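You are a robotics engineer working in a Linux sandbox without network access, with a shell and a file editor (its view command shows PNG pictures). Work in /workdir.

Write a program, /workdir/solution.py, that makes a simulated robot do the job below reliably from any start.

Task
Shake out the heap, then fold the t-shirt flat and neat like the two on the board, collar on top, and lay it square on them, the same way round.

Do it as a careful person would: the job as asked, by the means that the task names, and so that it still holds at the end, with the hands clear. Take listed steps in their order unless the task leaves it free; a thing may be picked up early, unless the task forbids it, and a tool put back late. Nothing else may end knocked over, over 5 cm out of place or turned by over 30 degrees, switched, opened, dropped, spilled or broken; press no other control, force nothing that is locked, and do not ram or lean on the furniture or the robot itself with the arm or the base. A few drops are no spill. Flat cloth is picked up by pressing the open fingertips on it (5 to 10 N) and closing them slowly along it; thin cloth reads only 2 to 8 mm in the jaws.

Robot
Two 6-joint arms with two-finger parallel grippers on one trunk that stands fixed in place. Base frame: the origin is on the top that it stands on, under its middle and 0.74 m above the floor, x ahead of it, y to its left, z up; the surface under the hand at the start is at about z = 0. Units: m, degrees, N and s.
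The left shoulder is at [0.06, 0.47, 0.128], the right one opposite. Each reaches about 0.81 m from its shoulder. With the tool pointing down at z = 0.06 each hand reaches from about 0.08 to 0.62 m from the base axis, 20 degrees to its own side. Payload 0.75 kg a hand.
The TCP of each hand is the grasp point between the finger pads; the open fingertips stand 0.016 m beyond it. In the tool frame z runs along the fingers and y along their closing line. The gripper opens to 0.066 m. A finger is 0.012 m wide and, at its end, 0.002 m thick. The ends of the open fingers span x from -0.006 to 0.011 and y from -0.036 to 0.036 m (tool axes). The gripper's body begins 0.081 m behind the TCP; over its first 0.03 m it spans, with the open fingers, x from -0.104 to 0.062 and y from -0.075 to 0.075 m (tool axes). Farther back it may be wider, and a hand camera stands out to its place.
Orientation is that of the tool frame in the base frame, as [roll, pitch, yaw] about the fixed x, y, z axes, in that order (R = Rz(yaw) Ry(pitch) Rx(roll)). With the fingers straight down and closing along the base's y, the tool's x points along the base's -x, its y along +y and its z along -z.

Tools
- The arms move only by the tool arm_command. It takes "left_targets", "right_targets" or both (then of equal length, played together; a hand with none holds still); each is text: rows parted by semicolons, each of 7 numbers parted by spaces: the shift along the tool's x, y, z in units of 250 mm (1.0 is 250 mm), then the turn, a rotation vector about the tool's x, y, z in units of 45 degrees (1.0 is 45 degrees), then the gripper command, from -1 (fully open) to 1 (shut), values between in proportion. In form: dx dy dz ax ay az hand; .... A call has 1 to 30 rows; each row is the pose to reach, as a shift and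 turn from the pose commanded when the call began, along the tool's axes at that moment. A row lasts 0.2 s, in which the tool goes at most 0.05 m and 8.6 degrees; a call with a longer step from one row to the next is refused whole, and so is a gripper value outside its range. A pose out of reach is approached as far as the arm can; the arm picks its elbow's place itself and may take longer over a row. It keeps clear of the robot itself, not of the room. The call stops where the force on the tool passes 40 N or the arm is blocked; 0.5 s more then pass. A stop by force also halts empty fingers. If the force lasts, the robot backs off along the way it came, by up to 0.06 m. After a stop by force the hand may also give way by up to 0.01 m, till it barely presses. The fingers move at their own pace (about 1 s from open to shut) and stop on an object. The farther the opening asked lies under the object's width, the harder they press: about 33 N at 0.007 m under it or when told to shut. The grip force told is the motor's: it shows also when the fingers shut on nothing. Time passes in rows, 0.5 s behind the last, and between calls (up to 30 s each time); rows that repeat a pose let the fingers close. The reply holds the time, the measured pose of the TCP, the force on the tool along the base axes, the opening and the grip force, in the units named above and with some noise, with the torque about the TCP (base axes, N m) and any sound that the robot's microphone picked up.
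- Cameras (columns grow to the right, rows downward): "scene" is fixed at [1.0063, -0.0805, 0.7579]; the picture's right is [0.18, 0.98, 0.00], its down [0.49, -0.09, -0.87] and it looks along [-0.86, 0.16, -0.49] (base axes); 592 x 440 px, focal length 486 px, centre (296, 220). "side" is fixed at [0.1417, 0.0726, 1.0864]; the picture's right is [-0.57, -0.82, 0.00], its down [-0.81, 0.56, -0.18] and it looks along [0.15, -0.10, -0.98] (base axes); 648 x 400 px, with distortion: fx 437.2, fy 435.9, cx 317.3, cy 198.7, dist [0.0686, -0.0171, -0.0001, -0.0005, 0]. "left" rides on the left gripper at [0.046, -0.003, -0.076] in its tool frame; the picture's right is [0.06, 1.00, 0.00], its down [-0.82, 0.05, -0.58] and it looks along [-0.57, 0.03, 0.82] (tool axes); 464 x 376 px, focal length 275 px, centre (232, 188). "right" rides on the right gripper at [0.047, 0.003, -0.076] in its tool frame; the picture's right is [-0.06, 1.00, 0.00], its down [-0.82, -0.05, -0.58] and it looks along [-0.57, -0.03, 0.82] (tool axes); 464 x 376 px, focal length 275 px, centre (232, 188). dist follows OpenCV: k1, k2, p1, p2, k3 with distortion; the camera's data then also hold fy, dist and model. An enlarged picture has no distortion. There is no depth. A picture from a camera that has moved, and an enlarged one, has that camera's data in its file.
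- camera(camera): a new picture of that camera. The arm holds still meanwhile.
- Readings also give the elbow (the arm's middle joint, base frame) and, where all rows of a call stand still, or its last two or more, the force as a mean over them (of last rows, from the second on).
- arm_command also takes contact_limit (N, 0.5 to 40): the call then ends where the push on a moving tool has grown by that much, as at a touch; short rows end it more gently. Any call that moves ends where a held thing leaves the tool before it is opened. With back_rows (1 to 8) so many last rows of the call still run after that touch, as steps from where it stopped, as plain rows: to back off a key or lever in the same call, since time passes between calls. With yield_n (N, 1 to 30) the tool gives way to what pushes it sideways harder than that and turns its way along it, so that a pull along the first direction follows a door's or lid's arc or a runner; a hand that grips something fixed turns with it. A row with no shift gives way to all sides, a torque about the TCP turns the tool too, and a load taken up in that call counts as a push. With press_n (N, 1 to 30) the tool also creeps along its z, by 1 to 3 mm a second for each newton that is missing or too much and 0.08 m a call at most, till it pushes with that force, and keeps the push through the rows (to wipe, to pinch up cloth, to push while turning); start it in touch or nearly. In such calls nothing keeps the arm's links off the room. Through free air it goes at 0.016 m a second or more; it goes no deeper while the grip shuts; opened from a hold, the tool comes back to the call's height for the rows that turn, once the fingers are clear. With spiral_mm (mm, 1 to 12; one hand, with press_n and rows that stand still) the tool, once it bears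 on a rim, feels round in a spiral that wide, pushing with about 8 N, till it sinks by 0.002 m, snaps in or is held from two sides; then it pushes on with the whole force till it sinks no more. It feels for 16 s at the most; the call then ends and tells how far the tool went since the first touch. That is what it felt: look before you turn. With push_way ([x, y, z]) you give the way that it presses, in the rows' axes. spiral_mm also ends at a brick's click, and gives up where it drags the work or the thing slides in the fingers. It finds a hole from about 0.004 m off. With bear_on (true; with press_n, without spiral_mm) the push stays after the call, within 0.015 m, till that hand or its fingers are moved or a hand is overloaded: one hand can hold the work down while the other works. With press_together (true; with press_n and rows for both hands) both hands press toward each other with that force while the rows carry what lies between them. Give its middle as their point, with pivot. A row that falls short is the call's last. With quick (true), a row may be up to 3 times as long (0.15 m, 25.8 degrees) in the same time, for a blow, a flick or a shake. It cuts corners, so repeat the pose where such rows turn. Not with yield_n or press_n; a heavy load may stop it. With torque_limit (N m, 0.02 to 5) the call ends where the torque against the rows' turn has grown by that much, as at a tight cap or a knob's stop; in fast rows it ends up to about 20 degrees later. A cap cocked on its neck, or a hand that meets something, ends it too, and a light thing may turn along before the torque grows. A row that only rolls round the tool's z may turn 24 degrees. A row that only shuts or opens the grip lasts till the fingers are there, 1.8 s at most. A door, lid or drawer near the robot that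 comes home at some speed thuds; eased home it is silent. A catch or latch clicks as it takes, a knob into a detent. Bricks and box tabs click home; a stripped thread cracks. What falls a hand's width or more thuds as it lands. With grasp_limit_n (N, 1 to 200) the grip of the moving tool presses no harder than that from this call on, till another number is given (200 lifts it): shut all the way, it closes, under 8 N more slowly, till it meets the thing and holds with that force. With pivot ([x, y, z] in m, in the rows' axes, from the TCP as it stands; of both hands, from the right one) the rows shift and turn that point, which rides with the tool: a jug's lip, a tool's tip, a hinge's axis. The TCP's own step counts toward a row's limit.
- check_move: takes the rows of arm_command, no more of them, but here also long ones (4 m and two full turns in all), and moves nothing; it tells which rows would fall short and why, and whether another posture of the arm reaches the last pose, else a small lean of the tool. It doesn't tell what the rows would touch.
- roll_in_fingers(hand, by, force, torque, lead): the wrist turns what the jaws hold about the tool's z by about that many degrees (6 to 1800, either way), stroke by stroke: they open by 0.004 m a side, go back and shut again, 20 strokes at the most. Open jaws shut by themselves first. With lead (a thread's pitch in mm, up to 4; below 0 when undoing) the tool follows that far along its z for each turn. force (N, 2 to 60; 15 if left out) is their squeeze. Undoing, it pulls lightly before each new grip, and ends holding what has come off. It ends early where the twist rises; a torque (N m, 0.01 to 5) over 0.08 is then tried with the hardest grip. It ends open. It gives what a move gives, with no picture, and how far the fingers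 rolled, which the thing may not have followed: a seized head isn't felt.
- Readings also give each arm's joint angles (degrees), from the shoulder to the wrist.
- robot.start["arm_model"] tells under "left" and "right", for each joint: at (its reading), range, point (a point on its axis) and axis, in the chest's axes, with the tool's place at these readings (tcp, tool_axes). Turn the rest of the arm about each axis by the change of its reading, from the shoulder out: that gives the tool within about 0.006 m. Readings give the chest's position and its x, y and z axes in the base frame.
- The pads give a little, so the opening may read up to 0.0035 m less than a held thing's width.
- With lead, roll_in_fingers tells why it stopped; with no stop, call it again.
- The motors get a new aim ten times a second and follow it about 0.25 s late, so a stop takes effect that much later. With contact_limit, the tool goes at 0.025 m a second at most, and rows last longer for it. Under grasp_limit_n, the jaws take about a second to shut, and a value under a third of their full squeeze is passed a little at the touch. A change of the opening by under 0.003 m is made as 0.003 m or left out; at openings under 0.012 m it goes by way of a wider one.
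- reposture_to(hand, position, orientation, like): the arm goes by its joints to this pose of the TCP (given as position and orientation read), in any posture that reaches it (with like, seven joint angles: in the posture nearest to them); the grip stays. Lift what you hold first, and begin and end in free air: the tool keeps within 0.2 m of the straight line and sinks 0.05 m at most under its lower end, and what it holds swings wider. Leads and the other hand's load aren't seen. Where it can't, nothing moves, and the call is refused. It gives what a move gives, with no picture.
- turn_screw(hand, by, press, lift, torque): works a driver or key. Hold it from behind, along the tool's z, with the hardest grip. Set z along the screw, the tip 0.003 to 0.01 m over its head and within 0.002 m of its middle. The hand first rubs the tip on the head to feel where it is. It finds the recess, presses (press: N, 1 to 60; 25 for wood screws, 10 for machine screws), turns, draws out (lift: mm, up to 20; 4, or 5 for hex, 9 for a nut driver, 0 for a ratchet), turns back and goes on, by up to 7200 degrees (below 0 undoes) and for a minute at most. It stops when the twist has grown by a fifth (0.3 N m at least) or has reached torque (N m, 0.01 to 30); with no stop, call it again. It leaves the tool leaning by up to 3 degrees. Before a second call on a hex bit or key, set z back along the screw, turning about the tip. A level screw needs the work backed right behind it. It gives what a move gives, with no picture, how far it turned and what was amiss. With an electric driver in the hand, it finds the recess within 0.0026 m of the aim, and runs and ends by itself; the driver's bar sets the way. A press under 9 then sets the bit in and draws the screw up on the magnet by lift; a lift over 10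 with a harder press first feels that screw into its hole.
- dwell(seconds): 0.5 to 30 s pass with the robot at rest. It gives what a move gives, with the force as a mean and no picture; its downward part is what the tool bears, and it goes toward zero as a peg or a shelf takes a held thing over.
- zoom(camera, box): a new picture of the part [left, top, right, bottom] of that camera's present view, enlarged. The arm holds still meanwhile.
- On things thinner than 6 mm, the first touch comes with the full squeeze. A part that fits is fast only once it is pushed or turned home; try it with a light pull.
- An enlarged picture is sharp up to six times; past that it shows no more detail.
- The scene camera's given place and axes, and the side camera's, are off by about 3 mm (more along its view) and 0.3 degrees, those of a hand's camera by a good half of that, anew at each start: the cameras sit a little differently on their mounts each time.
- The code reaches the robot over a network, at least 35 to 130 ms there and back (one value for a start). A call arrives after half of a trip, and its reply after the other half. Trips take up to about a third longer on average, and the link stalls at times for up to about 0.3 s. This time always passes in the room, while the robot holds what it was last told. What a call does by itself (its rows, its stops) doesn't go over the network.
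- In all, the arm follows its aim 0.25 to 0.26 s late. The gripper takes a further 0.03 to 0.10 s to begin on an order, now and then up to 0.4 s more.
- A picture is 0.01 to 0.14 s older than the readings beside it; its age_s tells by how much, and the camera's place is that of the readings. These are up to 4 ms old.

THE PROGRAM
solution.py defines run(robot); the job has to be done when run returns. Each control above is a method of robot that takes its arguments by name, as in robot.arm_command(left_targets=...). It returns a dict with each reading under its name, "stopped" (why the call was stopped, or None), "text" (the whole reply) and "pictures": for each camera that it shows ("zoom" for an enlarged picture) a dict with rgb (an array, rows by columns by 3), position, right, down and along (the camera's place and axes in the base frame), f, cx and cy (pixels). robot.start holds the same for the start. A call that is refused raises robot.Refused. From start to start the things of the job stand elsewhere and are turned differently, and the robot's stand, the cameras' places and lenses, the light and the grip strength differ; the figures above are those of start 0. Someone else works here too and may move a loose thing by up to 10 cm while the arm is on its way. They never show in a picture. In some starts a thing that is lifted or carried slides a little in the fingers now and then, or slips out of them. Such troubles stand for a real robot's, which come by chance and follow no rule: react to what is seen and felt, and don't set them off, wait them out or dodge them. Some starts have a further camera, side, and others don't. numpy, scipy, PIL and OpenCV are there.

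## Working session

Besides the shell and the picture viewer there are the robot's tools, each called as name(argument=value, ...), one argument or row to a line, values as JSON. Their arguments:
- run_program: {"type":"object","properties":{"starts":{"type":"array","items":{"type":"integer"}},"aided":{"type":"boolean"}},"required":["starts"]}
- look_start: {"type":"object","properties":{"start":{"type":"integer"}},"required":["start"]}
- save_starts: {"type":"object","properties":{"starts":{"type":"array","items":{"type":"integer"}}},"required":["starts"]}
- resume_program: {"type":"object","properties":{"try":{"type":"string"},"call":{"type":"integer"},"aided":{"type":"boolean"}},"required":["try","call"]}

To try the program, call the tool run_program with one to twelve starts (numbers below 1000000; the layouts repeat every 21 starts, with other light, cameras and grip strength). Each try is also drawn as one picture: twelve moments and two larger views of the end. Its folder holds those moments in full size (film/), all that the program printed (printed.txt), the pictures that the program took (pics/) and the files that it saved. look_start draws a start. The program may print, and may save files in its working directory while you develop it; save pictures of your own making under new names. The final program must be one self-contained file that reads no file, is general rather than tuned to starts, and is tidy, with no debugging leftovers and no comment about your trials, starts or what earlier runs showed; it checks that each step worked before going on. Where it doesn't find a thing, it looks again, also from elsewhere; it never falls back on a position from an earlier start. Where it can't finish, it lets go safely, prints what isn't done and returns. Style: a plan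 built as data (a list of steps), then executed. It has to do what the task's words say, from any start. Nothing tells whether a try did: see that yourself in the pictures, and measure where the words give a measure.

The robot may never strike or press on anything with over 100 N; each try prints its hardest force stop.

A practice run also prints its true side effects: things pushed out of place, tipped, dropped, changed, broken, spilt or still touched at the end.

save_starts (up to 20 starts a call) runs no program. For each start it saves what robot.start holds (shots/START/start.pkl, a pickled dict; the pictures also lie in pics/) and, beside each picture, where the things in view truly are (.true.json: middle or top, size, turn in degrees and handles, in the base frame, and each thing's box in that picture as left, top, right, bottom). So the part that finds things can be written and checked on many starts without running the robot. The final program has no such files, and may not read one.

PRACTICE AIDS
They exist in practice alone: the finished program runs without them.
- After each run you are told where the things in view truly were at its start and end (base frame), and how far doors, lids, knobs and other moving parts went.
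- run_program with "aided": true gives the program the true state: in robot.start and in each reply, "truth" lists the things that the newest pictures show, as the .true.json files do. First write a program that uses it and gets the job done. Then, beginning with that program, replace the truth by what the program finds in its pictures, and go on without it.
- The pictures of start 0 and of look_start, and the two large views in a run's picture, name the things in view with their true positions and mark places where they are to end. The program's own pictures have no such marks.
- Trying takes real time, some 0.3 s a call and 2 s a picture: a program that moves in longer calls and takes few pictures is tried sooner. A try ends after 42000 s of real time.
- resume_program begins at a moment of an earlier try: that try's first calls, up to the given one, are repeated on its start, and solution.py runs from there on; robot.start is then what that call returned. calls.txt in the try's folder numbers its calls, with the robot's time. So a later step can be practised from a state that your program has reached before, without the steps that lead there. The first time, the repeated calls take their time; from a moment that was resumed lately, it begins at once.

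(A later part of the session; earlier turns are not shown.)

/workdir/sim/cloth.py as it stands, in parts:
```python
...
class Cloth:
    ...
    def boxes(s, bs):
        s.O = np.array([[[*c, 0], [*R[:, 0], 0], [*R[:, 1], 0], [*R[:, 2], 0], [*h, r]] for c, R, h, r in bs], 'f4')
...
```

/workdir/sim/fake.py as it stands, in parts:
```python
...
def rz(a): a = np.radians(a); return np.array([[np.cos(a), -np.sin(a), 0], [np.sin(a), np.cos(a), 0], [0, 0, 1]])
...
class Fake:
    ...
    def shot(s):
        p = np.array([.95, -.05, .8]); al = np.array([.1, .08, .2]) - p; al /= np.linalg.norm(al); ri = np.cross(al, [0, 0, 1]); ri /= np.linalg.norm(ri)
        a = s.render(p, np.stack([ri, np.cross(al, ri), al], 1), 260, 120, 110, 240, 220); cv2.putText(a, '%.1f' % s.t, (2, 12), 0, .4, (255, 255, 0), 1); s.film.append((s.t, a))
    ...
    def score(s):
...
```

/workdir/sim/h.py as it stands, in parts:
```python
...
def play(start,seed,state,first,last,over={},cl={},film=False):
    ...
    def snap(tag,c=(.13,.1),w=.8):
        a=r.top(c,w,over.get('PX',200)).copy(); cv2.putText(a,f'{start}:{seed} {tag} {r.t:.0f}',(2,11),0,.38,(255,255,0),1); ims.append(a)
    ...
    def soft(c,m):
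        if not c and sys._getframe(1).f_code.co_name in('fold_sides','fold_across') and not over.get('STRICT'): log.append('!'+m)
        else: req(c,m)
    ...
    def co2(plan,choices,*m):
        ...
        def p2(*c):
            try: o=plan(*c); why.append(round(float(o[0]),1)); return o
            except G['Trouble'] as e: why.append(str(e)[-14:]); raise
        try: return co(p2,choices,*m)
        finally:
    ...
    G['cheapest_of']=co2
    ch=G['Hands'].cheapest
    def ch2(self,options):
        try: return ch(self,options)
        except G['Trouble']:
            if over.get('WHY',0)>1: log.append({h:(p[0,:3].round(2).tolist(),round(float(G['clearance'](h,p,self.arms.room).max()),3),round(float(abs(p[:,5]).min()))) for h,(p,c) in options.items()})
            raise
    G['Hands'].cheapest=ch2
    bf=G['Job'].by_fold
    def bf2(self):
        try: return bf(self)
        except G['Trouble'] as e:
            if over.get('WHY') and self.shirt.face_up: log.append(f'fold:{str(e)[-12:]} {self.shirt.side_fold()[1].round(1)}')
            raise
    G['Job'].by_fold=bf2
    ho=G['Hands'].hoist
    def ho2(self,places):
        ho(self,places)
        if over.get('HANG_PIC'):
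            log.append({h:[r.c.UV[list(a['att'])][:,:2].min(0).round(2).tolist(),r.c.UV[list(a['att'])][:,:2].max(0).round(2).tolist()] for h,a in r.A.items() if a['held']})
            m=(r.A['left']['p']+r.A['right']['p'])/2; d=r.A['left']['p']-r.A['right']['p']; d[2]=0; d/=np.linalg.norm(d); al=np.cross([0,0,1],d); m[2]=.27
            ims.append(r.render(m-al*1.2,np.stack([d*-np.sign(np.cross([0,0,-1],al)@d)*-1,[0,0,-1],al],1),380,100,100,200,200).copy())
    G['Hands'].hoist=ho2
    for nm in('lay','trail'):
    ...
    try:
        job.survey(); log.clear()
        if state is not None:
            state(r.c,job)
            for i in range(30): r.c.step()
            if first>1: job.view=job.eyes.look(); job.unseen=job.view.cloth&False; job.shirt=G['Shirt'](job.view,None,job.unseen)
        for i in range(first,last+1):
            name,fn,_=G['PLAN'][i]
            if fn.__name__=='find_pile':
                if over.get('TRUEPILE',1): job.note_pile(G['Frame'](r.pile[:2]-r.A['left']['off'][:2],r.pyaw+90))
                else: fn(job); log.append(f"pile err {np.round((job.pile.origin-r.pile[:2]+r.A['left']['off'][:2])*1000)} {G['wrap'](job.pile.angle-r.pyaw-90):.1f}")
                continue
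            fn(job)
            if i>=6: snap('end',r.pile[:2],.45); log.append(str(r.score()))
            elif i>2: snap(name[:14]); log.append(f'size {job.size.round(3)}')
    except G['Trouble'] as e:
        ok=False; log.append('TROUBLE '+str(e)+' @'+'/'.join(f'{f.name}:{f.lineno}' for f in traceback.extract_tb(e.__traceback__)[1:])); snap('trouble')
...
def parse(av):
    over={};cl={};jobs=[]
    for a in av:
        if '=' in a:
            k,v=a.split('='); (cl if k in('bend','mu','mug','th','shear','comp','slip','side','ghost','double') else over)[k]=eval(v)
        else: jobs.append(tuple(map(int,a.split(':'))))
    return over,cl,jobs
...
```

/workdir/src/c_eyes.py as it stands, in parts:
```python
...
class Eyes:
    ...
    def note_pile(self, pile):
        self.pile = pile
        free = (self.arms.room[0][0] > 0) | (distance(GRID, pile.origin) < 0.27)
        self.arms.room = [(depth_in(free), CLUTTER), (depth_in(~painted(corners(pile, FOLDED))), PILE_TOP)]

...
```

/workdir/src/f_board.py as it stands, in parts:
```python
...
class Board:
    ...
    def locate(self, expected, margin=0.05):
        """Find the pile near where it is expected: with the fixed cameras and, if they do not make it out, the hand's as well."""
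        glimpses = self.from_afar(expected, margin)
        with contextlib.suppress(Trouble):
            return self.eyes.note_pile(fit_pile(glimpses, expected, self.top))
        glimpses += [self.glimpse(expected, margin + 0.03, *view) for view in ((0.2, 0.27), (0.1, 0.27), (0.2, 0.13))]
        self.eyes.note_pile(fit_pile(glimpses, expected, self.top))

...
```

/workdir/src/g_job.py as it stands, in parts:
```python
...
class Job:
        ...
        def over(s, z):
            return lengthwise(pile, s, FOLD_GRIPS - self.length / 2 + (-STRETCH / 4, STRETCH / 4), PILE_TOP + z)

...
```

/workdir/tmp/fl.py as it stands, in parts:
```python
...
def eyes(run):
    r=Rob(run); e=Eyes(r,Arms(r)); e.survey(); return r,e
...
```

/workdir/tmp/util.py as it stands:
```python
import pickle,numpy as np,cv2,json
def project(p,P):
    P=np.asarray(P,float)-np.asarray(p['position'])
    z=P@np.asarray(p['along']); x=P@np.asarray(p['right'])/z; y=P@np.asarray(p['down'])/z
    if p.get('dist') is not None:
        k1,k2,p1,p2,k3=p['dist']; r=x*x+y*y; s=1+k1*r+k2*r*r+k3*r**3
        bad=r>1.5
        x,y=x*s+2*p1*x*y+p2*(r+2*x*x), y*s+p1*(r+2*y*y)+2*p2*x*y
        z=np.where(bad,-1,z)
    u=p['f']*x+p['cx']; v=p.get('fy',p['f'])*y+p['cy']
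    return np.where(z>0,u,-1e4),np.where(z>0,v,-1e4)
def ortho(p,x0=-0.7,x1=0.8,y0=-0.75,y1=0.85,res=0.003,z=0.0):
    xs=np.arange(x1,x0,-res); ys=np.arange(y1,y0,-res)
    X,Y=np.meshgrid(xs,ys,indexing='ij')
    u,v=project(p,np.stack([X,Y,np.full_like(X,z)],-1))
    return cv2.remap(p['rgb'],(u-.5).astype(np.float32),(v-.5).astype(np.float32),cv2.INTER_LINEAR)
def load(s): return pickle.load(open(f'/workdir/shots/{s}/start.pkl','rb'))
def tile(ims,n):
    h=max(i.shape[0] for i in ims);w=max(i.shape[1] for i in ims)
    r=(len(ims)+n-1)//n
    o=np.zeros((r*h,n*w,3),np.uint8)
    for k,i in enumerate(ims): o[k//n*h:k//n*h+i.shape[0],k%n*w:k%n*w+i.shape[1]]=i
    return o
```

```bash
cd /workdir; cat sim/fake.py; grep -n "solid\|def \|class " sim/cloth.py | head -40
```

```text
import numpy as np, cv2, pickle, json, glob, os, time
from scipy.spatial.transform import Rotation as Rot
from cloth import Cloth, raster, v4
SH = {'left': np.array([0.06, 0.47, 0.128]), 'right': np.array([0.06, -0.47, 0.128])}
I3 = np.eye(3)
def rz(a): a = np.radians(a); return np.array([[np.cos(a), -np.sin(a), 0], [np.sin(a), np.cos(a), 0], [0, 0, 1]])
def ik(h, p, R):
    w = p - 0.2 * R[:, 2] - SH[h]; r = np.hypot(w[0], w[1]); d = np.hypot(r, w[2]); az = np.degrees(np.arctan2(w[1], w[0]))
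    if d > 0.604: return 'the arm is stretched'
    if d < 0.08 or r < 0.03: return "the arm can't take that pose from this posture"
    b = np.arctan2(r, w[2]); a1 = b - np.arccos((0.3058 ** 2 + d * d - 0.09) / (2 * 0.3058 * d)); a2 = b + np.arccos((0.09 + d * d - 0.3058 ** 2) / (0.6 * d))
    q2 = np.degrees(a1) - 11.22; q4 = np.degrees(a2) - q2
    F = rz(az) @ Rot.from_euler('y', a2).as_matrix(); M = F.T @ R
    q5 = np.degrees(np.arctan2(M[1, 2], M[0, 2])); q6 = np.degrees(np.arccos(np.clip(M[2, 2], -1, 1)))
    if abs(q5) > 90 and q6 < 60: q5 = (q5 + 360) % 360 - 180; q6 = -q6
    if abs(q6) < 1: q5 = 0
    N = (rz(q5) @ Rot.from_euler('y', q6, degrees=True).as_matrix()).T @ M; q7 = np.degrees(np.arctan2(N[1, 0], N[0, 0]))
    q = np.array([az, q2, q4, q5, q6, q7])
    for i, (lo, hi) in enumerate(((-175, 175), (-104, 70), (2, 178), (-175, 175), (-105, 126), (-175, 175))):
        if not lo <= q[i] <= hi: return f'joint {i + 1} at its end'
    return q, SH[h] + rz(az) @ np.array([np.sin(a1), 0, np.cos(a1)]) * 0.3058, w + SH[h]
def segd(P, a, b):
    t = np.clip((P - a) @ (b - a) / ((b - a) @ (b - a)), 0, 1); return np.linalg.norm(P - a - t[:, None] * (b - a), axis=1)
def balls(h, p, R, k, op):
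    L = [(0, s * op / 2, .01, .008) for s in (-1, 1)] + [(0, s * (op / 4 + .025), -.04, .02) for s in (-1, 1)] + [(0, s * .048, -.1, .028) for s in (-1, 1)] + [(-.075, 0, -.1, .03), (.04, 0, -.095, .023), (0, 0, -.15, .04), (0, 0, -.2, .035)]
    L = np.array(L); P = p + L[:, :3] @ R.T
    return np.vstack([P, np.linspace(k[2], k[1], 7)[1:], np.linspace(k[1], SH[h], 6)[1:4]]), np.r_[L[:, 3], [.03] * 9]
def selfhit(h, P, r):
    if (segd(P, np.array([0, 0, .08]), np.array([-.16, 0, .58])) - r < .03).any(): return True
    if (segd(P, np.array([0, 0, -.1]), np.array([0, 0, .04])) - r < .055).any(): return True
    if (np.linalg.norm(P - [-.135, -.02, .67], axis=1) - r < .08).any(): return True
    for S in SH.values():
        Q = P[:10] - S * [1, 1, 0]; d = np.hypot(Q[:, 0], Q[:, 1])
        if ((d - r[:10] < .11) & (Q[:, 2] - r[:10] < .03)).any() or ((d - r[:10] < .06) & (Q[:, 2] - r[:10] < .11)).any(): return True
    return False
CUBE = np.array([[x, y, z] for x in (-1, 1) for y in (-1, 1) for z in (-1, 1)], float)
CT = np.array([[0, 1, 3], [0, 3, 2], [4, 6, 7], [4, 7, 5], [0, 4, 5], [0, 5, 1], [2, 3, 7], [2, 7, 6], [0, 2, 6], [0, 6, 4], [1, 5, 7], [1, 7, 3]])
def rod(a, b, r):
    a = np.array(a, float); b = np.array(b, float); z = b - a; L = np.linalg.norm(z); z = z / L; x = np.cross(z, [.01, 1, .02]); x /= np.linalg.norm(x)
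    return (a + b) / 2, np.stack([x, np.cross(z, x), z], 1), (r, r, L / 2)
def grid(c, R, h, n):
    g = np.linspace(-1, 1, n + 1); P = np.array([[x * h[0], y * h[1], 0] for x in g for y in g]) @ R.T + c
    T = [t for i in range(n) for j in range(n) for k in [i * (n + 1) + j] for t in ([k, k + n + 1, k + 1], [k + 1, k + n + 1, k + n + 2])]
    return P, np.array(T)
PRINT = np.zeros((440, 540), np.uint8); cv2.putText(PRINT, 'JUNIOR', (195, 135), 0, 1.4, 255, 6); cv2.putText(PRINT, '7', (238, 215), 0, 3.2, 255, 13)
cv2.ellipse(PRINT, (270, 0), (60, 52), 0, 0, 180, 60, 12)
class Fake:
    class Refused(Exception): pass
    def __init__(s, start, seed=0, state=None, side=True, slip=0.0, film=False, double=False, ghost=0, **kw):
        s.ghost = ghost
        s.rng = r = np.random.RandomState(seed * 7919 + start); S = pickle.load(open(f'/workdir/shots/{start}/start.pkl', 'rb')); s.S = S
        s.par = dict(bend=r.uniform(.012, .03), mu=r.uniform(.45, .8), mug=r.uniform(.4, .7), th=.003); s.par.update(kw)
        s.c = Cloth(0.018, double, **s.par); th = {}
        for f in glob.glob(f'/workdir/shots/{start}/pics/*.true.json'):
            for t in json.load(open(f))['things']: th[t['name']] = t
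        t = th['shirt tub']; s.tub = np.array(t['centre']), rz(t['yaw']); s.pyaw = r.uniform(-72, -32); s.pile = np.array([r.uniform(-.33, -.21), r.uniform(.145, .235), 0]); Rp = s.Rp = rz(s.pyaw)
        s.table = (np.array([.06, .06, 0]) * .7 + np.array([-1, 1, 0]) * .0, rz(45), (.378, .76))
        s.solid = [(s.table[0] - [0, 0, .02], s.table[1], (.378, .76, .02), 0, (150, 152, 152)), (np.array([0, 0, -.84]), I3, (3, 3, .1), 0, None),
                   (rz(45) @ [.75, -.3, -.5], rz(45), (.29, .35, .25), 0, (205, 195, 172)),
                   (s.pile + [0, 0, .005], Rp, (.12, .145, .005), 0, (70, 68, 70)), (s.pile + [0, 0, .03], Rp, (.0975, .112, .01), .01, 'pile'),
                   (np.array([0, 0, .04]), I3, (0, 0, .04), .04, (110, 110, 112)), (*rod([0, 0, .08], [-.16, 0, .58], .002), .016, (60, 62, 80)), (np.array([-.135, -.02, .67]), I3, (.04, .05, .04), 0, (40, 42, 50))]
        for h in SH: s.solid += [(SH[h] * [1, 1, 0] + [0, 0, .01], I3, (.085, .085, .01), 0, (45, 45, 45)), (SH[h] * [1, 1, 0] + [0, 0, .06], I3, (0, 0, .04), .05, (45, 45, 45)), (SH[h] * [1, 1, 0] + [-.14, 0, .04], I3, (.06, .045, .04), 0, (45, 45, 45))]
        for ax, hh in ((0, (.003, .1175, .045)), (1, (.155, .003, .045))):
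            for sg in (-1, 1): s.solid.append((s.tub[0] + s.tub[1][:, ax] * sg * (.155, .1175)[ax], s.tub[1], hh, .004, (195, 195, 188)))
        s.solid.append((s.tub[0] - [0, 0, .043], s.tub[1], (.155, .1175, .002), 0, (178, 178, 172)))
        s.fixed = [b[:4] for b in s.solid[:-5]] + [(s.tub[0] - [0, 0, .05], s.tub[1], (.135, .0975, .075), .02)]
        s.fixed[0] = (s.table[0] - [0, 0, .03], s.table[1], (.36, .74, .001), .029); s.fixed[4] = (s.pile + [0, 0, .01], Rp, (.0875, .102, .02), .02); s.c.boxes(s.fixed)
        s.cast = r.uniform(.85, 1.15, 3) * r.uniform(.85, 1.2); s.cams = {k: v for k, v in S['pictures'].items() if k == 'scene' or (k == 'side' and side)}
        s.camerr = {k: (r.normal(0, .002, 3), Rot.from_rotvec(r.normal(0, np.radians(.2 if k in s.cams else 1.8), 3)).as_matrix()) for k in ('scene', 'side', 'left', 'right')}
        s.t = 0; s.awake = 0; s.calls = 0; s.notes = []; s.A = {}; s.slip = slip; s.film = [] if film else None; s.delay = r.uniform(.04, .13); s.hand_cam = {}
        for h in SH:
            p = np.array(S[h + '_position']); R = Rot.from_euler('xyz', S[h + '_orientation'], degrees=True).as_matrix(); c = S['pictures'][h]
            s.hand_cam[h] = R.T @ (c['position'] - p), R.T @ np.stack([c['right'], c['down'], c['along']], 1)
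            s.A[h] = a = dict(cp=p.copy(), cR=R.copy(), p=p.copy(), R=R.copy(), op=.066, want=.066, q=[], off=r.normal(0, .0025, 3), sag=r.normal(0, .002, 3) - [0, 0, .006], att={}, held=False, F=np.zeros(3), layers=0, k=ik(h, p, R)); a['p'] = p + a['sag']
        if state is None:
            X = np.load(r.choice(sorted(glob.glob('/workdir/sim/heaps%s/*.npy' % ('' if double else '1'))))); c = th['junior t-shirt']['centre']; X = X @ rz(r.uniform(0, 360)).T; X[:, :2] += np.array(c[:2]) - [0, .01] - (X.max(0) + X.min(0))[:2] / 2; s.c.X[:, :3] = X
        elif callable(state): state(s.c)
        else: s.c.X[:, :3] = state
        for i in range(40): s.c.step()
        s.c.still = 99; s.cpu = time.process_time()
        s.start = s.reply(None, list(s.cams) + list(SH)); s.start['arm_model'] = S['arm_model']; s.cpu = time.process_time()
    def warn(s, m):
        if not s.notes or s.notes[-1][1] != m: s.notes.append((round(s.t, 1), m))
    def floor(s, P):
        q = (P - s.pile) @ s.Rp
        if abs(q[0]) < .105 and abs(q[1]) < .12: return .05
        if abs(q[0]) < .12 and abs(q[1]) < .145: return .01
        q = (P - s.table[0]) @ s.table[1]
        return 0.0 if abs(q[0]) < .378 else -.2
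    def tips(s, a, p=None): return [(a['p'] + a['off'] if p is None else p) + a['R'] @ [.002, sg * (a['op'] / 2 + .001), .016] for sg in (-1, 1)]
    def span(s):
        a, b = s.A['left'], s.A['right']
        if not (a['held'] and b['held']): return 0
        i, j = list(a['att']), list(b['att']); c = s.c
        g = np.linalg.norm(c.uv[i][:, None] - c.uv[j][None], axis=2) + (c.lay[i][:, None] * c.lay[j][None] < 0) * .03
        return (np.linalg.norm(c.X[i, :3][:, None] - c.X[j, :3][None], axis=2) - g * 1.02).max()
    def tick(s):
        c = s.c; ai = []; at = []; near = False; over = max(0, s.span()); bx = []
        for h, a in s.A.items():
            a['q'].append((a['cp'].copy(), a['cR'])); p, R = a['q'][0]; a['q'] = a['q'][-7:]; p = p + a['sag']; a['F'] = np.zeros(3)
            if over > 0:
                o = s.A['left' if h == 'right' else 'right']; d = o['p'] - a['p']; d /= np.linalg.norm(d); a['F'] += d * over * 1500; p = p + d * over * 1.5
                if over * 1500 > 35: s.warn('overstretch')
            old = a['p']; a['p'] = old + (p - old) * .17; a['R'] = a['R'] @ Rot.from_rotvec(Rot.from_matrix(a['R'].T @ R).as_rotvec() * .17).as_matrix() if np.abs(a['R'] - R).max() > 1e-4 else R
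            pen = max(s.floor(t) + .003 - t[2] for t in s.tips(a))
            if pen > 0: a['p'][2] += pen; a['F'][2] += pen / .17 * 900
            a['touch'] = pen > -.001; d = np.clip(a['want'] - a['op'], -.0014, .0014); a['op'] += d; P = a['p'] + a['off']; Q = (c.X[:, :3] - P) @ a['R']; att = a['att']; gap = max(a['op'], .006) / 2
            if d > 0 and a['held']: a['held'] = False; att.clear()
            if a['held'] and s.slip and P[2] > .1 and s.rng.rand() < s.slip * .02: a['held'] = False; att.clear(); s.warn('SLIP ' + h)
            if not a['held']:
                if (d >= 0 and a['p'][2] - old[2] > 1e-4 and not a['touch']) or d > 0: att.clear()
                for sg, t in zip((-1, 1), s.tips(a)):
                    D = c.X[:, :3] - t; m = np.zeros(c.n, bool)
                    if d <= 0 and (a['p'][2] - old[2] < -1e-4 or d < 0): m = (np.hypot(D[:, 0], D[:, 1]) < .0115) & (D[:, 2] > -.006) & (D[:, 2] < .006)
                    if d < 0: m |= (abs(Q[:, 0]) < .012) & (Q[:, 2] > -.025) & (Q[:, 2] < .019) & (abs(Q[:, 1] - sg * gap) < .003)
                    for i in np.where(m)[0]:
                        if i not in att: att[i] = (sg, Q[i] - [0, sg * gap, 0])
                if d < 0 and a['op'] < .001:
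                    for i in np.where((abs(Q[:, 0]) < .012) & (Q[:, 2] > -.025) & (Q[:, 2] < .019) & (abs(Q[:, 1]) < .007))[0]: att.setdefault(i, (0, Q[i]))
                    a['held'] = bool(att); a['layers'] = len(att)
            if att:
                ii = list(att); L = np.array([v[1] + [0, v[0] * gap, 0] for v in att.values()]); sg = np.array([v[0] for v in att.values()])
                L[:, 1] = np.where(sg != 0, sg * np.maximum(L[:, 1] * sg, .004 + np.maximum(0, L[:, 1] * sg - gap + .012) * .45), L[:, 1])
                W = P + L @ a['R'].T; f = s.floor(P) + .0015; W[:, 2] = np.where(W[:, 2] < f + .004, f + .004 * np.exp(np.minimum(0, W[:, 2] - f - .004) / .006), W[:, 2]); ai += ii; at.append(W)
            if (abs(Q - [-.02, 0, -.14]) < [.1, .09, .08]).all(1).any(): near = True
            bx.append((P + a['R'] @ [-.02, 0, -.115], a['R'], (.06, .055, .015), .018))
        c.ghost = s.ghost == 2 or s.ghost and any(a['held'] and (a['p'][2] > .44 or a['cp'][2] - a['p'][2] > .03) for a in s.A.values())
        if near: c.boxes(s.fixed + bx); c.still = 0
        elif len(c.O) > len(s.fixed): c.boxes(s.fixed)
        if ai or c.still <= 12: s.awake += .02
        if ai: ai, u = np.unique(ai, return_index=True); c.step(ai, np.vstack(at)[u])
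        else: c.step()
        s.t += .02
    def idle(s, T):
        for i in range(int(round(T / .02))): s.tick()
    def enter(s):
        s.calls += 1; s.idle(min(30, time.process_time() - s.cpu) * 0 + s.delay)
    def clear(s, poses):
        B = {}
        for h, (p, R) in poses.items():
            k = ik(h, p, R)
            if isinstance(k, str): return h, k
            B[h] = balls(h, p, R, k, s.A[h]['op'])
            if selfhit(h, *B[h]): return h, "the arm would meet the robot's body"
        (P, r), (Q, u) = B['left'], B['right']
        if (np.linalg.norm(P[:, None] - Q[None], axis=2) - r[:, None] - u[None] < .005).any(): return 'left', 'the arm would meet the other arm'
    def room(s):
        for h, a in s.A.items():
            k = ik(h, a['p'], a['R'])
            if isinstance(k, str): continue
            a['k'] = k; P, r = balls(h, a['p'] + a['off'], a['R'], k, a['op']); q = (P - s.tub[0]) @ s.tub[1]
            d = np.abs(np.maximum(abs(q[:, 0]) - .155, abs(q[:, 1]) - .1175))
            if ((d < r) & (P[:, 2] - r < .09)).any(): s.warn('HIT tub ' + h)
            if any(x[2] - y < s.floor(x) - .002 for x, y in zip(P[2:], r[2:])): s.warn('HIT body on surface ' + h)
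    def parse(s, kw):
        out = {}
        for h, a in s.A.items():
            if kw.get(h + '_targets'):
                v = np.array([[float(x) for x in r.split()] for r in kw[h + '_targets'].split(';')])
                if len(v) > 30 or abs(v[:, 6]).max() > 1: raise s.Refused('rows')
                out[h] = [(a['cp'] + a['cR'] @ r[:3] * .25, a['cR'] @ Rot.from_rotvec(r[3:6] * np.pi / 4).as_matrix(), r[6]) for r in v]
        if len({len(v) for v in out.values()}) != 1: raise s.Refused('lengths')
        return out
    def check_move(s, **kw):
        s.enter(); rows = s.parse(kw); n = len(next(iter(rows.values())))
        for i in range(n):
            bad = s.clear({h: rows[h][i][:2] if h in rows else (a['cp'], a['cR']) for h, a in s.A.items()})
            if bad: return {'stopped': None, 'text': f'{bad[0]} hand would fall short: row {i + 1} (row {i + 1}: {bad[1]};)'}
        return {'stopped': None, 'text': 'every row is in reach'}
    def arm_command(s, quick=False, press_n=None, push_way=None, contact_limit=None, grasp_limit_n=None, **kw):
        s.enter(); rows = s.parse(kw); n = len(next(iter(rows.values()))); k = 3 if quick else 1; stop = None
        if quick and press_n: raise s.Refused('quick with press')
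        for h, v in rows.items():
            for a, b in zip([(s.A[h]['cp'], s.A[h]['cR'])] + v, v):
                if np.linalg.norm(a[0] - b[0]) > .0501 * k or np.degrees(Rot.from_matrix(a[1].T @ b[1]).magnitude()) > 8.61 * k: raise s.Refused('step too long')
        creep = {h: np.zeros(3) for h in rows}; way = {h: s.A[h]['cR'] @ (push_way if push_way is not None else [0, 0, 1]) for h in rows}; F0 = {h: s.A[h]['F'].copy() for h in rows}; held = {h: s.A[h]['held'] for h in rows}
        for i in range(n):
            bad = s.clear({h: rows[h][i][:2] if h in rows else (a['cp'], a['cR']) for h, a in s.A.items()})
            if bad: s.warn(f'SHORT {bad} row {i}/{n} {rows[bad[0]][i][0].round(2) if bad[0] in rows else 0} {rows[bad[0]][i][1][:,2].round(2) if bad[0] in rows else 0}'); break
            p0 = {h: (s.A[h]['cp'] - creep[h], s.A[h]['cR']) for h in rows}; L = max(np.linalg.norm(rows[h][i][0] - p0[h][0]) for h in rows); m = 10
            if contact_limit: m = max(10, int(L / .025 / .02))
            for h in rows:
                a = s.A[h]; k1 = ik(h, *rows[h][i][:2]); k0 = ik(h, *p0[h]); a['want'] = .033 * (1 - rows[h][i][2]); held[h] &= a['want'] < .001
                if not isinstance(k0, str):
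                    dq = np.abs(k1[0] - k0[0]).max()
                    if dq > 45: s.warn(f'JOINT JUMP {h} {np.round(k0[0])} {np.round(k1[0])}')
                if L < 1e-5 and all(np.abs(rows[g][i][1] - p0[g][1]).max() < 1e-4 for g in rows): m = max(m, int(abs(a['want'] - a['op']) / .0014) + 4 * (abs(a['want'] - a['op']) > .002))
            rv = {h: Rot.from_matrix(p0[h][1].T @ rows[h][i][1]).as_rotvec() for h in rows}
            for j in range(1, m + 1):
                for h in rows:
                    a = s.A[h]
                    if press_n: creep[h] += way[h] * .02 * (np.clip((press_n + a['F'] @ way[h]) * .002, -.02, .02) if a['touch'] else .016) * (np.linalg.norm(creep[h]) < .08)
                    a['cp'] = p0[h][0] + (rows[h][i][0] - p0[h][0]) * j / m + creep[h]; a['cR'] = p0[h][1] @ Rot.from_rotvec(rv[h] * j / m).as_matrix() if rv[h].any() else p0[h][1]
                s.tick()
                for h in rows:
                    a = s.A[h]
                    if np.linalg.norm(a['F']) > 40: stop = 'force'; s.warn('FORCE STOP ' + h)
                    if contact_limit and np.linalg.norm(a['F'] - F0[h]) > contact_limit: stop = 'contact'
                    if held[h] and not a['held']: stop = 'the held thing left the tool'
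                if stop: break
            s.room()
            if s.film is not None and s.c.still < 12 and int(s.t / .8) > int((s.t - m * .02) / .8): s.shot()
            if stop: break
        if stop or press_n:
            for h in rows: s.A[h]['cp'] = s.A[h]['p'] - (s.A[h]['sag'] if not s.A[h]['touch'] else 0)
        s.idle(.5); return s.reply(stop)
    def dwell(s, seconds): s.enter(); s.idle(seconds); return s.reply(None)
    def camera(s, camera):
        if camera not in s.cams and camera not in SH: raise s.Refused('no such camera')
        s.enter(); s.idle(.06); return s.reply(None, [camera])
    def zoom(s, camera, box):
        s.enter(); s.idle(.06); r = s.reply(None); r['pictures'] = {'zoom': s.picture(camera, box)}; s.cpu = time.process_time(); return r
    def reply(s, stop, cams=()):
        r = dict(stopped=stop, text='', time_s=round(s.t, 2), pictures={k: s.picture(k) for k in cams})
        for h, a in s.A.items():
            r[h + '_position'] = np.round(a['p'], 4).tolist(); r[h + '_orientation'] = np.round(Rot.from_matrix(a['R']).as_euler('xyz', degrees=True), 1).tolist(); r[h + '_contact_force'] = np.round(a['F'] + s.rng.normal(0, 2, 3), 1).tolist()
            r[h + '_opening'] = round(max(a['op'], (.001 + .0004 * a['layers']) * a['held']), 4); r[h + '_grip_force'] = 10. * (a['op'] < .001); r[h + '_elbow'] = a['k'][1].tolist(); r[h + '_joint angles'] = np.round(a['k'][0]).tolist()
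        s.cpu = time.process_time(); return r
    def shot(s):
        p = np.array([.95, -.05, .8]); al = np.array([.1, .08, .2]) - p; al /= np.linalg.norm(al); ri = np.cross(al, [0, 0, 1]); ri /= np.linalg.norm(ri)
        a = s.render(p, np.stack([ri, np.cross(al, ri), al], 1), 260, 120, 110, 240, 220); cv2.putText(a, '%.1f' % s.t, (2, 12), 0, .4, (255, 255, 0), 1); s.film.append((s.t, a))
    def picture(s, k, box=None):
        if k in SH:
            a = s.A[k]; p = a['p'] + a['R'] @ s.hand_cam[k][0]; M = a['R'] @ s.hand_cam[k][1]; c = s.S['pictures'][k]; off = a['off']
        else: c = s.cams[k]; p = np.array(c['position']); M = np.stack([c['right'], c['down'], c['along']], 1); off = 0
        H, W = c['rgb'].shape[:2]; f, cx, cy = c['f'], c['cx'], c['cy']
        if box is not None:
            if box[0] < 0 or box[1] < 0 or box[2] > W or box[3] > H: raise s.Refused('box')
            z = min(W / (box[2] - box[0]), H / (box[3] - box[1])); f *= z; cx = W / 2 + (cx - (box[0] + box[2]) / 2) * z; cy = H / 2 + (cy - (box[1] + box[3]) / 2) * z
        e = s.camerr[k]; im = s.render(p + e[0] + off, e[1] @ M, f, cx, cy, W, H)
        im = np.clip(cv2.GaussianBlur(im, (0, 0), .6) * s.cast + s.rng.normal(0, 2, im.shape), 0, 255).astype('u1')
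        return dict(rgb=im, position=p, right=M[:, 0], down=M[:, 1], along=M[:, 2], f=f, cx=cx, cy=cy, age_s=.05)
    def render(s, p, M, f, cx, cy, W, H, arms=True):
        c = s.c; V = [c.X[:, :3]]; T = [c.T]; C = [np.tile([135., 52, 66], (len(c.T), 1))]; n = c.n
        def add(P, t, col):
            nonlocal n
            V.append(P); T.append(t + n); C.append(np.tile(np.array(col, float), (len(t), 1))); n += len(P)
        box = lambda b, col: add(b[0] + (CUBE * b[2]) @ b[1].T, CT, col)
        add(*grid(s.table[0], s.table[1], s.table[2], 14), s.solid[0][4])
        for b in s.solid[2:]:
            if b[4] == 'pile':
                add(*grid(s.pile + [0, 0, .0102], s.Rp, (.114, .139), 1), (70, 68, 70)); box((b[0], b[1], np.array(b[2]) + [.005, .004, .0095]), (135, 52, 66)); k0 = sum(map(len, T)); add(*grid(s.pile + [0, 0, .05], s.Rp, (.1025, .116), 6), (135, 52, 66)); k1 = sum(map(len, T))
            else: box((b[0], b[1], np.array(b[2]) + b[3] * .9), (165, 140, 95) if b[4] == (70, 68, 70) else b[4])
        for h, a in s.A.items() if arms else ():
            P = a['p'] + a['off']; R = a['R']
            for b in (rod(SH[h], a['k'][1], .022), rod(a['k'][1], a['k'][2], .025), rod(a['k'][2], P - R[:, 2] * .11, .03), (P + R @ [0, 0, -.1], R, (.025, .07, .018)), (P + R @ [-.07, 0, -.1], R, (.03, .022, .018)), (P + R @ [.05, 0, -.1], R, (.012, .02, .018))): box(b, (42, 42, 42))
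            for sg in (-1, 1): box(rod(P + R @ [0, sg * (a['op'] / 2 + .004), .014], P + R @ [0, sg * (a['op'] / 2 + .025), -.08], .007), (50, 50, 48))
        V = np.vstack(V); T = np.ascontiguousarray(np.vstack(T), 'i4'); C = np.vstack(C); Q = (V - p) @ M; z = np.where(Q[:, 2] > .01, 1 / np.maximum(Q[:, 2], .01), -1)
        Z = np.zeros(W * H, 'f4'); ID = -np.ones(W * H, 'i4'); BA = np.zeros((W * H, 4), 'f4'); raster(v4(np.stack([Q[:, 0] * z * f + cx, Q[:, 1] * z * f + cy, z], 1)), T, len(T), Z, ID, BA, W, H)
        N = np.cross(V[T[:, 1]] - V[T[:, 0]], V[T[:, 2]] - V[T[:, 0]]); N /= np.linalg.norm(N, axis=1)[:, None] + 1e-12; face = ((p - V[T[:, 0]]) * N).sum(1) > 0
        sh = .62 + .38 * abs(N @ [.3, .2, .93]); im = np.vstack([C * sh[:, None], [38, 38, 40]]).astype('f4')[ID]
        i = np.where((ID >= 0) & (ID < len(c.T)))[0]; t = ID[i]; uv = (c.uv[c.T[t]] * BA[i, :3, None]).sum(1); i2 = np.where((ID >= k0) & (ID < k1))[0]; t2 = ID[i2]
        uv2 = ((V[T[t2]] * BA[i2, :3, None]).sum(1) - s.pile) @ s.Rp[:, :2] + [0, .324]
        for i, t, uv, ok in ((i, t, uv, (c.tside[t] == 0) & face[t]), (i2, t2, uv2, True)):
            v = PRINT[np.clip((.44 - uv[:, 1]) * 1000, 0, 439).astype(int), np.clip(uv[:, 0] * 1000 + 270, 0, 539).astype(int)] * ok
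            im[i] = np.where(v[:, None] > 128, 215 * sh[t][:, None], im[i] * np.where(v > 30, .85, 1)[:, None])
        D = np.where(Z > 0, 1 / np.maximum(Z, 1e-3), 5).reshape(H, W).astype('f4'); ao = np.clip((D - cv2.GaussianBlur(D, (0, 0), max(1, .006 * f))) * 45, 0, .25)
        return (im.reshape(H, W, 3) * (1 - ao[..., None])).astype('u1')
    def top(s, c=(.1, .08), w=.9, n=300, arms=False):
        return s.render(np.array([c[0], c[1], 4.]), np.array([[0, -1, 0], [-1, 0, 0], [0, 0, -1.]]), 4 * n / w, n / 2, n / 2, n, n, arms)
    def score(s):
        c = s.c; q = (c.X[:, :3] - s.pile) @ s.Rp; lo, hi = q.min(0), q.max(0); body = np.percentile(q[:, :2], [4, 96], axis=0); nk = q[c.key[4]]
        col = np.where((c.uv[:, 1] > .36) & (abs(c.uv[:, 0]) < .08))[0]; hem = np.where((c.uv[:, 1] < .08) & (abs(c.uv[:, 0]) < .08))[0]; ch = (abs(c.uv[:, 0]) < .06) & (abs(c.uv[:, 1] - .32) < .05)
        edges = np.array([lo[0] + .1075, hi[0] - .1075, lo[1] + .122, hi[1] - .122]); up = q[col, 2].mean() > q[hem, 2].mean() and np.cross(q[c.T[:, 1]] - q[c.T[:, 0]], q[c.T[:, 2]] - q[c.T[:, 0]])[ch[c.T[:, 0]] & (c.tside == 0), 2].mean() > 0
        m = np.zeros((300, 300), 'u1')
        for t in (q[c.T][..., :2] * 500 + 150).astype('i4'): cv2.fillConvexPoly(m, t, 1)
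        fill = m.sum() / 250000 / np.prod((hi - lo)[:2] + .002); size = (hi - lo)[:2]
        ok = abs(edges).max() < .025 and abs(size - [.215, .244]).max() < .025 and up and abs(nk[0] - (lo[0] + hi[0]) / 2) < .025 and nk[1] > .06 and fill > .84 and hi[2] < .1
        return dict(ok=bool(ok), edges=np.round(edges * 1000).astype(int).tolist(), size=np.round(size, 3).tolist(), neck=np.round(nk[:2], 3).tolist(), up=bool(up), fill=round(fill, 2), top=round(float(hi[2]), 3))
5:def mesh(h=0.018, double=True, P=PAT):
8:    def vid(key, p):
12:        def body(i, j):
18:        def slv(sg, i, j):
23:        def quad(a, b, c, d, k):
37:def broad(X:'v',V:'v',T:'i',nt:int,TE:'i',E:'i',own:'i',LO:'v',HI:'v',head:'i',nxt:'i',ent:'i',stamp:'i',CP:'i',cap:int,UV:'v',vm:'v',tau:float,rad:float,cell:float):
112:def narrow(X:'v',V:'v',CP:'i',nc:int,CI:'i',CW:'v',CN:'v',UV:'v',tau:float,th:float,mar:float):
173:def sub(X:'v',P:'v',V:'v',W:'f',n:int,E:'i',EL:'v',ne:int,B:'i',BK:'v',nb:int,CI:'i',CW:'v',CN:'v',nc:int,AI:'i',AV:'v',na:int,TI:'i',TD:'f',ntet:int,
253:def obst(X:'v',n:int,O:'v',no:int,GZ:'f',PN:'v',th:float):
283:def v4(a):
285:class Cloth:
286:    def __init__(s, h=0.018, double=True, bend=0.02, mu=0.5, mug=0.5, th=0.0025, shear=0.25, comp=0.05):
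305:    def flat(s, c=(0, 0), ang=0, up=True):
308:    def boxes(s, bs):
310:    def step(s, ai=None, target=None, tet=(), T=0.02, dt=0.001, inner=4):
326:def raster(Q:'v',T:'i',nt:int,Z:'f',ID:'i',BA:'v',w:int,h:int):
```

```bash
cd /workdir; python - <<'E'
p='sim/fake.py'; s=open(p).read()
s=s.replace("    def warn(s, m):","""    def move_pile(s, xy, yaw):
        s.pile = np.array([*xy, 0.]); s.pyaw = yaw; s.Rp = Rp = rz(yaw)
        s.solid[3] = (s.pile + [0, 0, .005], Rp, *s.solid[3][2:]); s.solid[4] = (s.pile + [0, 0, .03], Rp, *s.solid[4][2:])
        s.fixed[3] = s.solid[3][:4]; s.fixed[4] = (s.pile + [0, 0, .01], Rp, (.0875, .102, .02), .02); s.c.boxes(s.fixed)
    def warn(s, m):""")
open(p,'w').write(s)
p='sim/h.py'; s=open(p).read()
a=s.index("    bf=G['Job'].by_fold"); b=s.index("    ho=G['Hands'].hoist")
s=s[:a]+"""    bf=G['Job'].by_middle
    def bf2(self):
        try: return bf(self)
        except G['Trouble'] as e:
            if over.get('WHY'): log.append(f'mid:{str(e)[-12:]}')
            raise
    G['Job'].by_middle=bf2
    ca=G['Hands'].carry
    def ca2(self,*a,**k):
        ca(self,*a,**k)
        if over.get('CARRY_PIC') and sys._getframe(1).f_code.co_name.startswith('fold'): r.film,f=[],r.film; r.shot(); ims.append(r.film[0][1][10:210,20:220].copy()); r.film=f
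    G['Hands'].carry=ca2
    rg=np.random.RandomState(seed+start); B=job.board
    B.find=lambda:job.eyes.note_pile(G['Frame'](r.pile[:2],r.pyaw+90))
    def bring(goal,*a):
        r.move_pile(goal.origin+rg.uniform(-.012,.012,2),goal.angle-90+rg.uniform(-6,6)); B.locate(goal)
        log.append(f"pile err {np.round((job.eyes.pile.origin-r.pile[:2])*1000)} {G['wrap'](job.eyes.pile.angle-r.pyaw-90):.1f}")
    B.bring=bring
"""+s[b:]
s=s.replace("in('fold_sides','fold_across')","in('measure_piece','inspect')")
a=s.index("            if fn.__name__=='find_pile':"); b=s.index("    except G['Trouble'] as e:\n        ok=False")
s=s[:a]+"""            fn(job)
            if fn.__name__=='fold_sides': snap('end',r.pile[:2],.45); log.append(str(r.score()))
            elif fn.__name__=='fold_across': snap('across'); log.append(f'len {job.length:.3f}')
"""+s[b:]
open(p,'w').write(s)
E
cd sim; time python h.py 3 5 flat 0:5 1:5 2:5 4:5 ghost=0 CARRY_PIC=1 PX=200 WHY=1 2>&1 | cut -c1-700
```

```text
0:5 t=41 awake=28 calls=36 wall=11 [[(0, 4.2), (1, 4.5), (2, 4.4), (3, 4.8), (4, 5.1), (5, 5.0), (6, 5.4), (7, 5.7), (8, 5.6)], '!the shirt is not doubled square', 'len 0.222', 'pile err [-7. -2.] -0.1', '!the shirt is not doubled square', [(0, 15.0), (1, 11.4), (3, 15.2)], "{'ok': False, 'edges': [66, 67, -19, -45], 'size': [0.215, 0.217], 'neck': [0.121, 0.012], 'up': True, 'fill': np.float64(0.74), 'top': 0.103}"] [(37.9, 'JOINT JUMP right [ 90.  43.  31.   0. 103.  84.] [88. 11. 80.  0. 87. 68.]')]
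1:5 t=40 awake=28 calls=34 wall=10 [[(0, 4.0), (1, 4.4), (2, 4.4), (3, 4.5), (4, 4.9), (5, 5.0), (6, 5.1), (7, 5.5), (8, 5.6)], 'len 0.240', 'pile err [-3. -0.] -1.1', [(0, 16.2), (1, 12.5), (3, 16.4)], "{'ok': False, 'edges': [29, 52, 8, -1], 'size': [0.239, 0.235], 'neck': [0.069, 0.106], 'up': False, 'fill': np.float64(0.76), 'top': 0.095}"] [(37.4, 'JOINT JUMP right [ 88.  41.  36.  -0. 100.  90.] [86. 10. 81. -0. 86. 73.]')]
2:5 t=41 awake=26 calls=35 wall=9 [[(0, 3.9), (1, 4.3), (2, 4.4), (3, 4.4), (4, 4.8), (5, 5.0), (6, 5.0), (7, 5.5), (8, 5.6)], 'len 0.224', 'pile err [7. 2.] -0.4', [(0, 16.0), (1, 12.1), (3, 16.1)], "{'ok': False, 'edges': [15, 50, 12, 20], 'size': [0.25, 0.252], 'neck': [0.057, 0.128], 'up': False, 'fill': np.float64(0.87), 'top': 0.079}"] [(37.4, 'JOINT JUMP right [ 89.  45.  28.  -0. 104.  80.] [86. 12. 79. -0. 87. 66.]')]
4:5 t=40 awake=29 calls=35 wall=35 [[(0, 3.7), (1, 3.8), (2, 4.6), (3, 4.2), (4, 4.4), (5, 5.2), (6, 4.8), (7, 4.9), (8, 5.8)], 'len 0.234', 'pile err [1. 7.] -0.9', [(0, 16.3), (1, 13.0), (3, 15.2)], "{'ok': False, 'edges': [223, 104, -12, -142], 'size': [0.096, 0.114], 'neck': [0.147, -0.063], 'up': False, 'fill': np.float64(0.63), 'top': 0.052}"] [(36.9, 'JOINT JUMP right [ 90.  45.  28.   0. 104.  96.] [88. 11. 80.  0. 87. 79.]')]
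real	0m46.345s
user	1m4.927s
sys	0m0.444s
```

View /workdir/tmp/o.png

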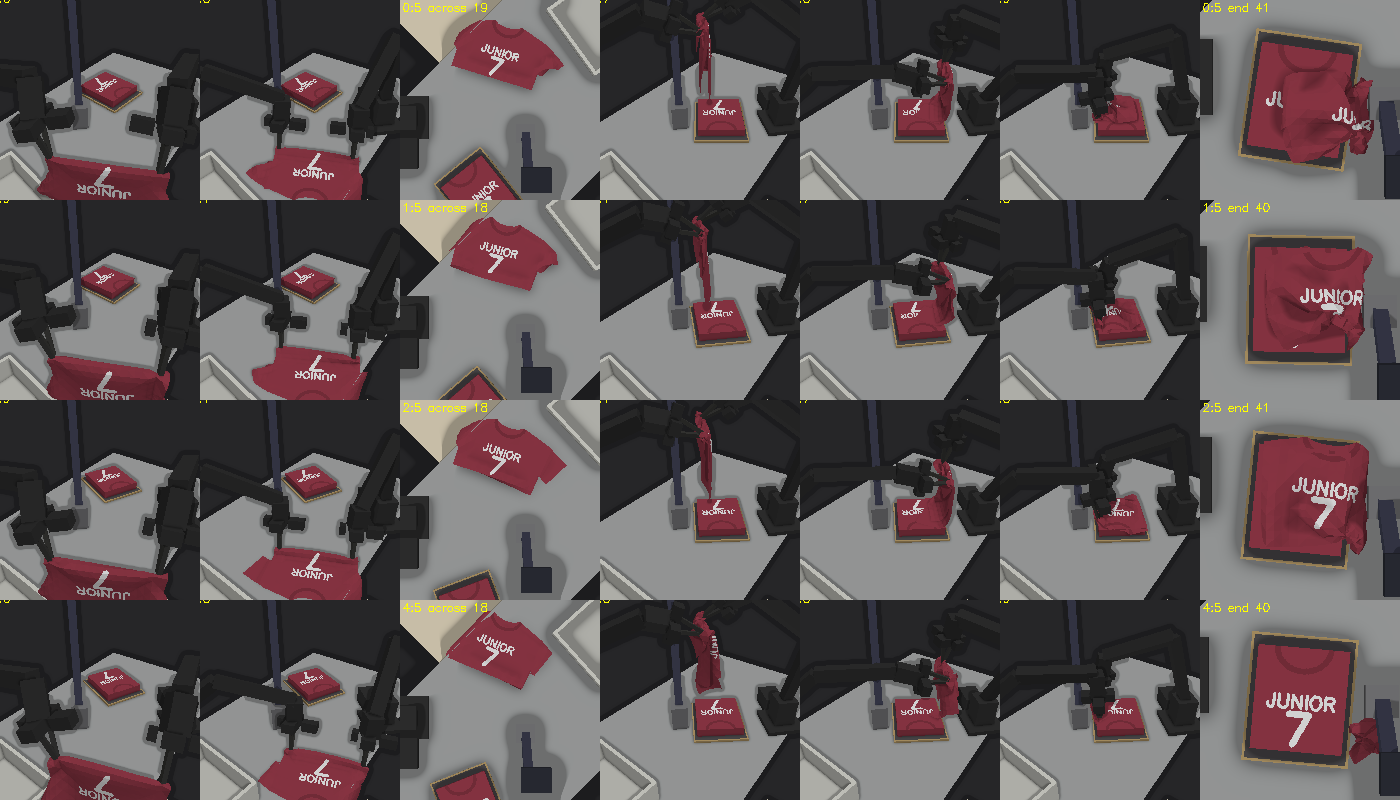

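```bash
cd /workdir/sim; cat > zl.py <<'E'
"""Z-lay profiles: python zl.py start:seed ... K=V"""
from h import *
import h, fake
def one(a):
    (start,seed),over,cl=a; rec=[]; rg=np.random.RandomState(seed)
    def flat(c,job):
        c.flat((.2,.13),-60+rg.uniform(-8,8),up=True); r=job.arms.robot; tk=r.tick
        def tick():
            tk()
            if job.board.top>.06 and not r.__dict__.get('done'): rec.append((r.t,r.c.X[:,:3].copy(),r.A['left']['p'].copy(),r.A['left']['held']))
        r.tick=tick
    o=play(start,seed,flat,3,5,over,cl); r=o['r']; ims=[]
    held=[x for x in rec if x[3]]
    if not held: return f'{start}:{seed} {o["log"]}',[]
    pick=[held[int(f*(len(held)-1))] for f in (.02,.2,.3,.4,.55,.7,.8,1)]+[rec[-1]]
    for t,X,p,_ in pick:
        im=np.full((200,160,3),255,'u1'); q=(X-r.pile)@r.Rp; P=lambda s,z:(int(80+s*400),int(195-z*400))
        cv2.rectangle(im,P(-.1075,.05),P(.1075,0),(200,200,200),-1)
        for (s,tt,z),(u,v) in zip(q,r.c.uv):
            col=(0,0,255) if v>.3 else (255,0,0) if v<.1 else (0,160,0)
            cv2.circle(im,P(s,z),0,col,-1)
            if abs(u+.1075)<.009 and v>.3: cv2.circle(im,P(s,z),2,(0,0,0),-1)
        ims.append(im)
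    ims+=[cv2.resize(o['ims'][-1],(200,200))]
    sc=r.score(); return f"{start}:{seed} {[l for l in o['log'] if 'edges' not in str(l)]} {sc['ok']} e={sc['edges']} n={sc['neck']} fill={sc['fill']} {r.notes[:3] if over.get('NOTES') else ''}",np.hstack(ims)
if __name__=='__main__':
    from multiprocessing import Pool
    over,cl,jobs=parse(sys.argv[1:])
    with Pool(2) as p: res=p.map(one,[(j,over,cl) for j in jobs],1)
    for t,_ in res: print(t)
    cv2.imwrite('/workdir/tmp/o.png',np.vstack([i for _,i in res if len(i)])[...,::-1])
E
time python zl.py 0:5 1:5 2:5 4:5 2>&1 | cut -c1-400
```

```text
0:5 ['!the shirt is not doubled square', 'len 0.222', 'pile err [-7. -2.] -0.1', '!the shirt is not doubled square'] False e=[66, 67, -19, -45] n=[0.121, 0.012] fill=0.74 
1:5 ['len 0.240', 'pile err [-3. -0.] -1.1'] False e=[29, 52, 8, -1] n=[0.069, 0.106] fill=0.76 
2:5 ['len 0.224', 'pile err [7. 2.] -0.4'] False e=[15, 50, 12, 20] n=[0.057, 0.128] fill=0.87 
4:5 ['len 0.234', 'pile err [1. 7.] -0.9'] False e=[223, 104, -12, -142] n=[0.147, -0.063] fill=0.63 
real	0m49.171s
user	1m9.450s
sys	0m0.332s
```

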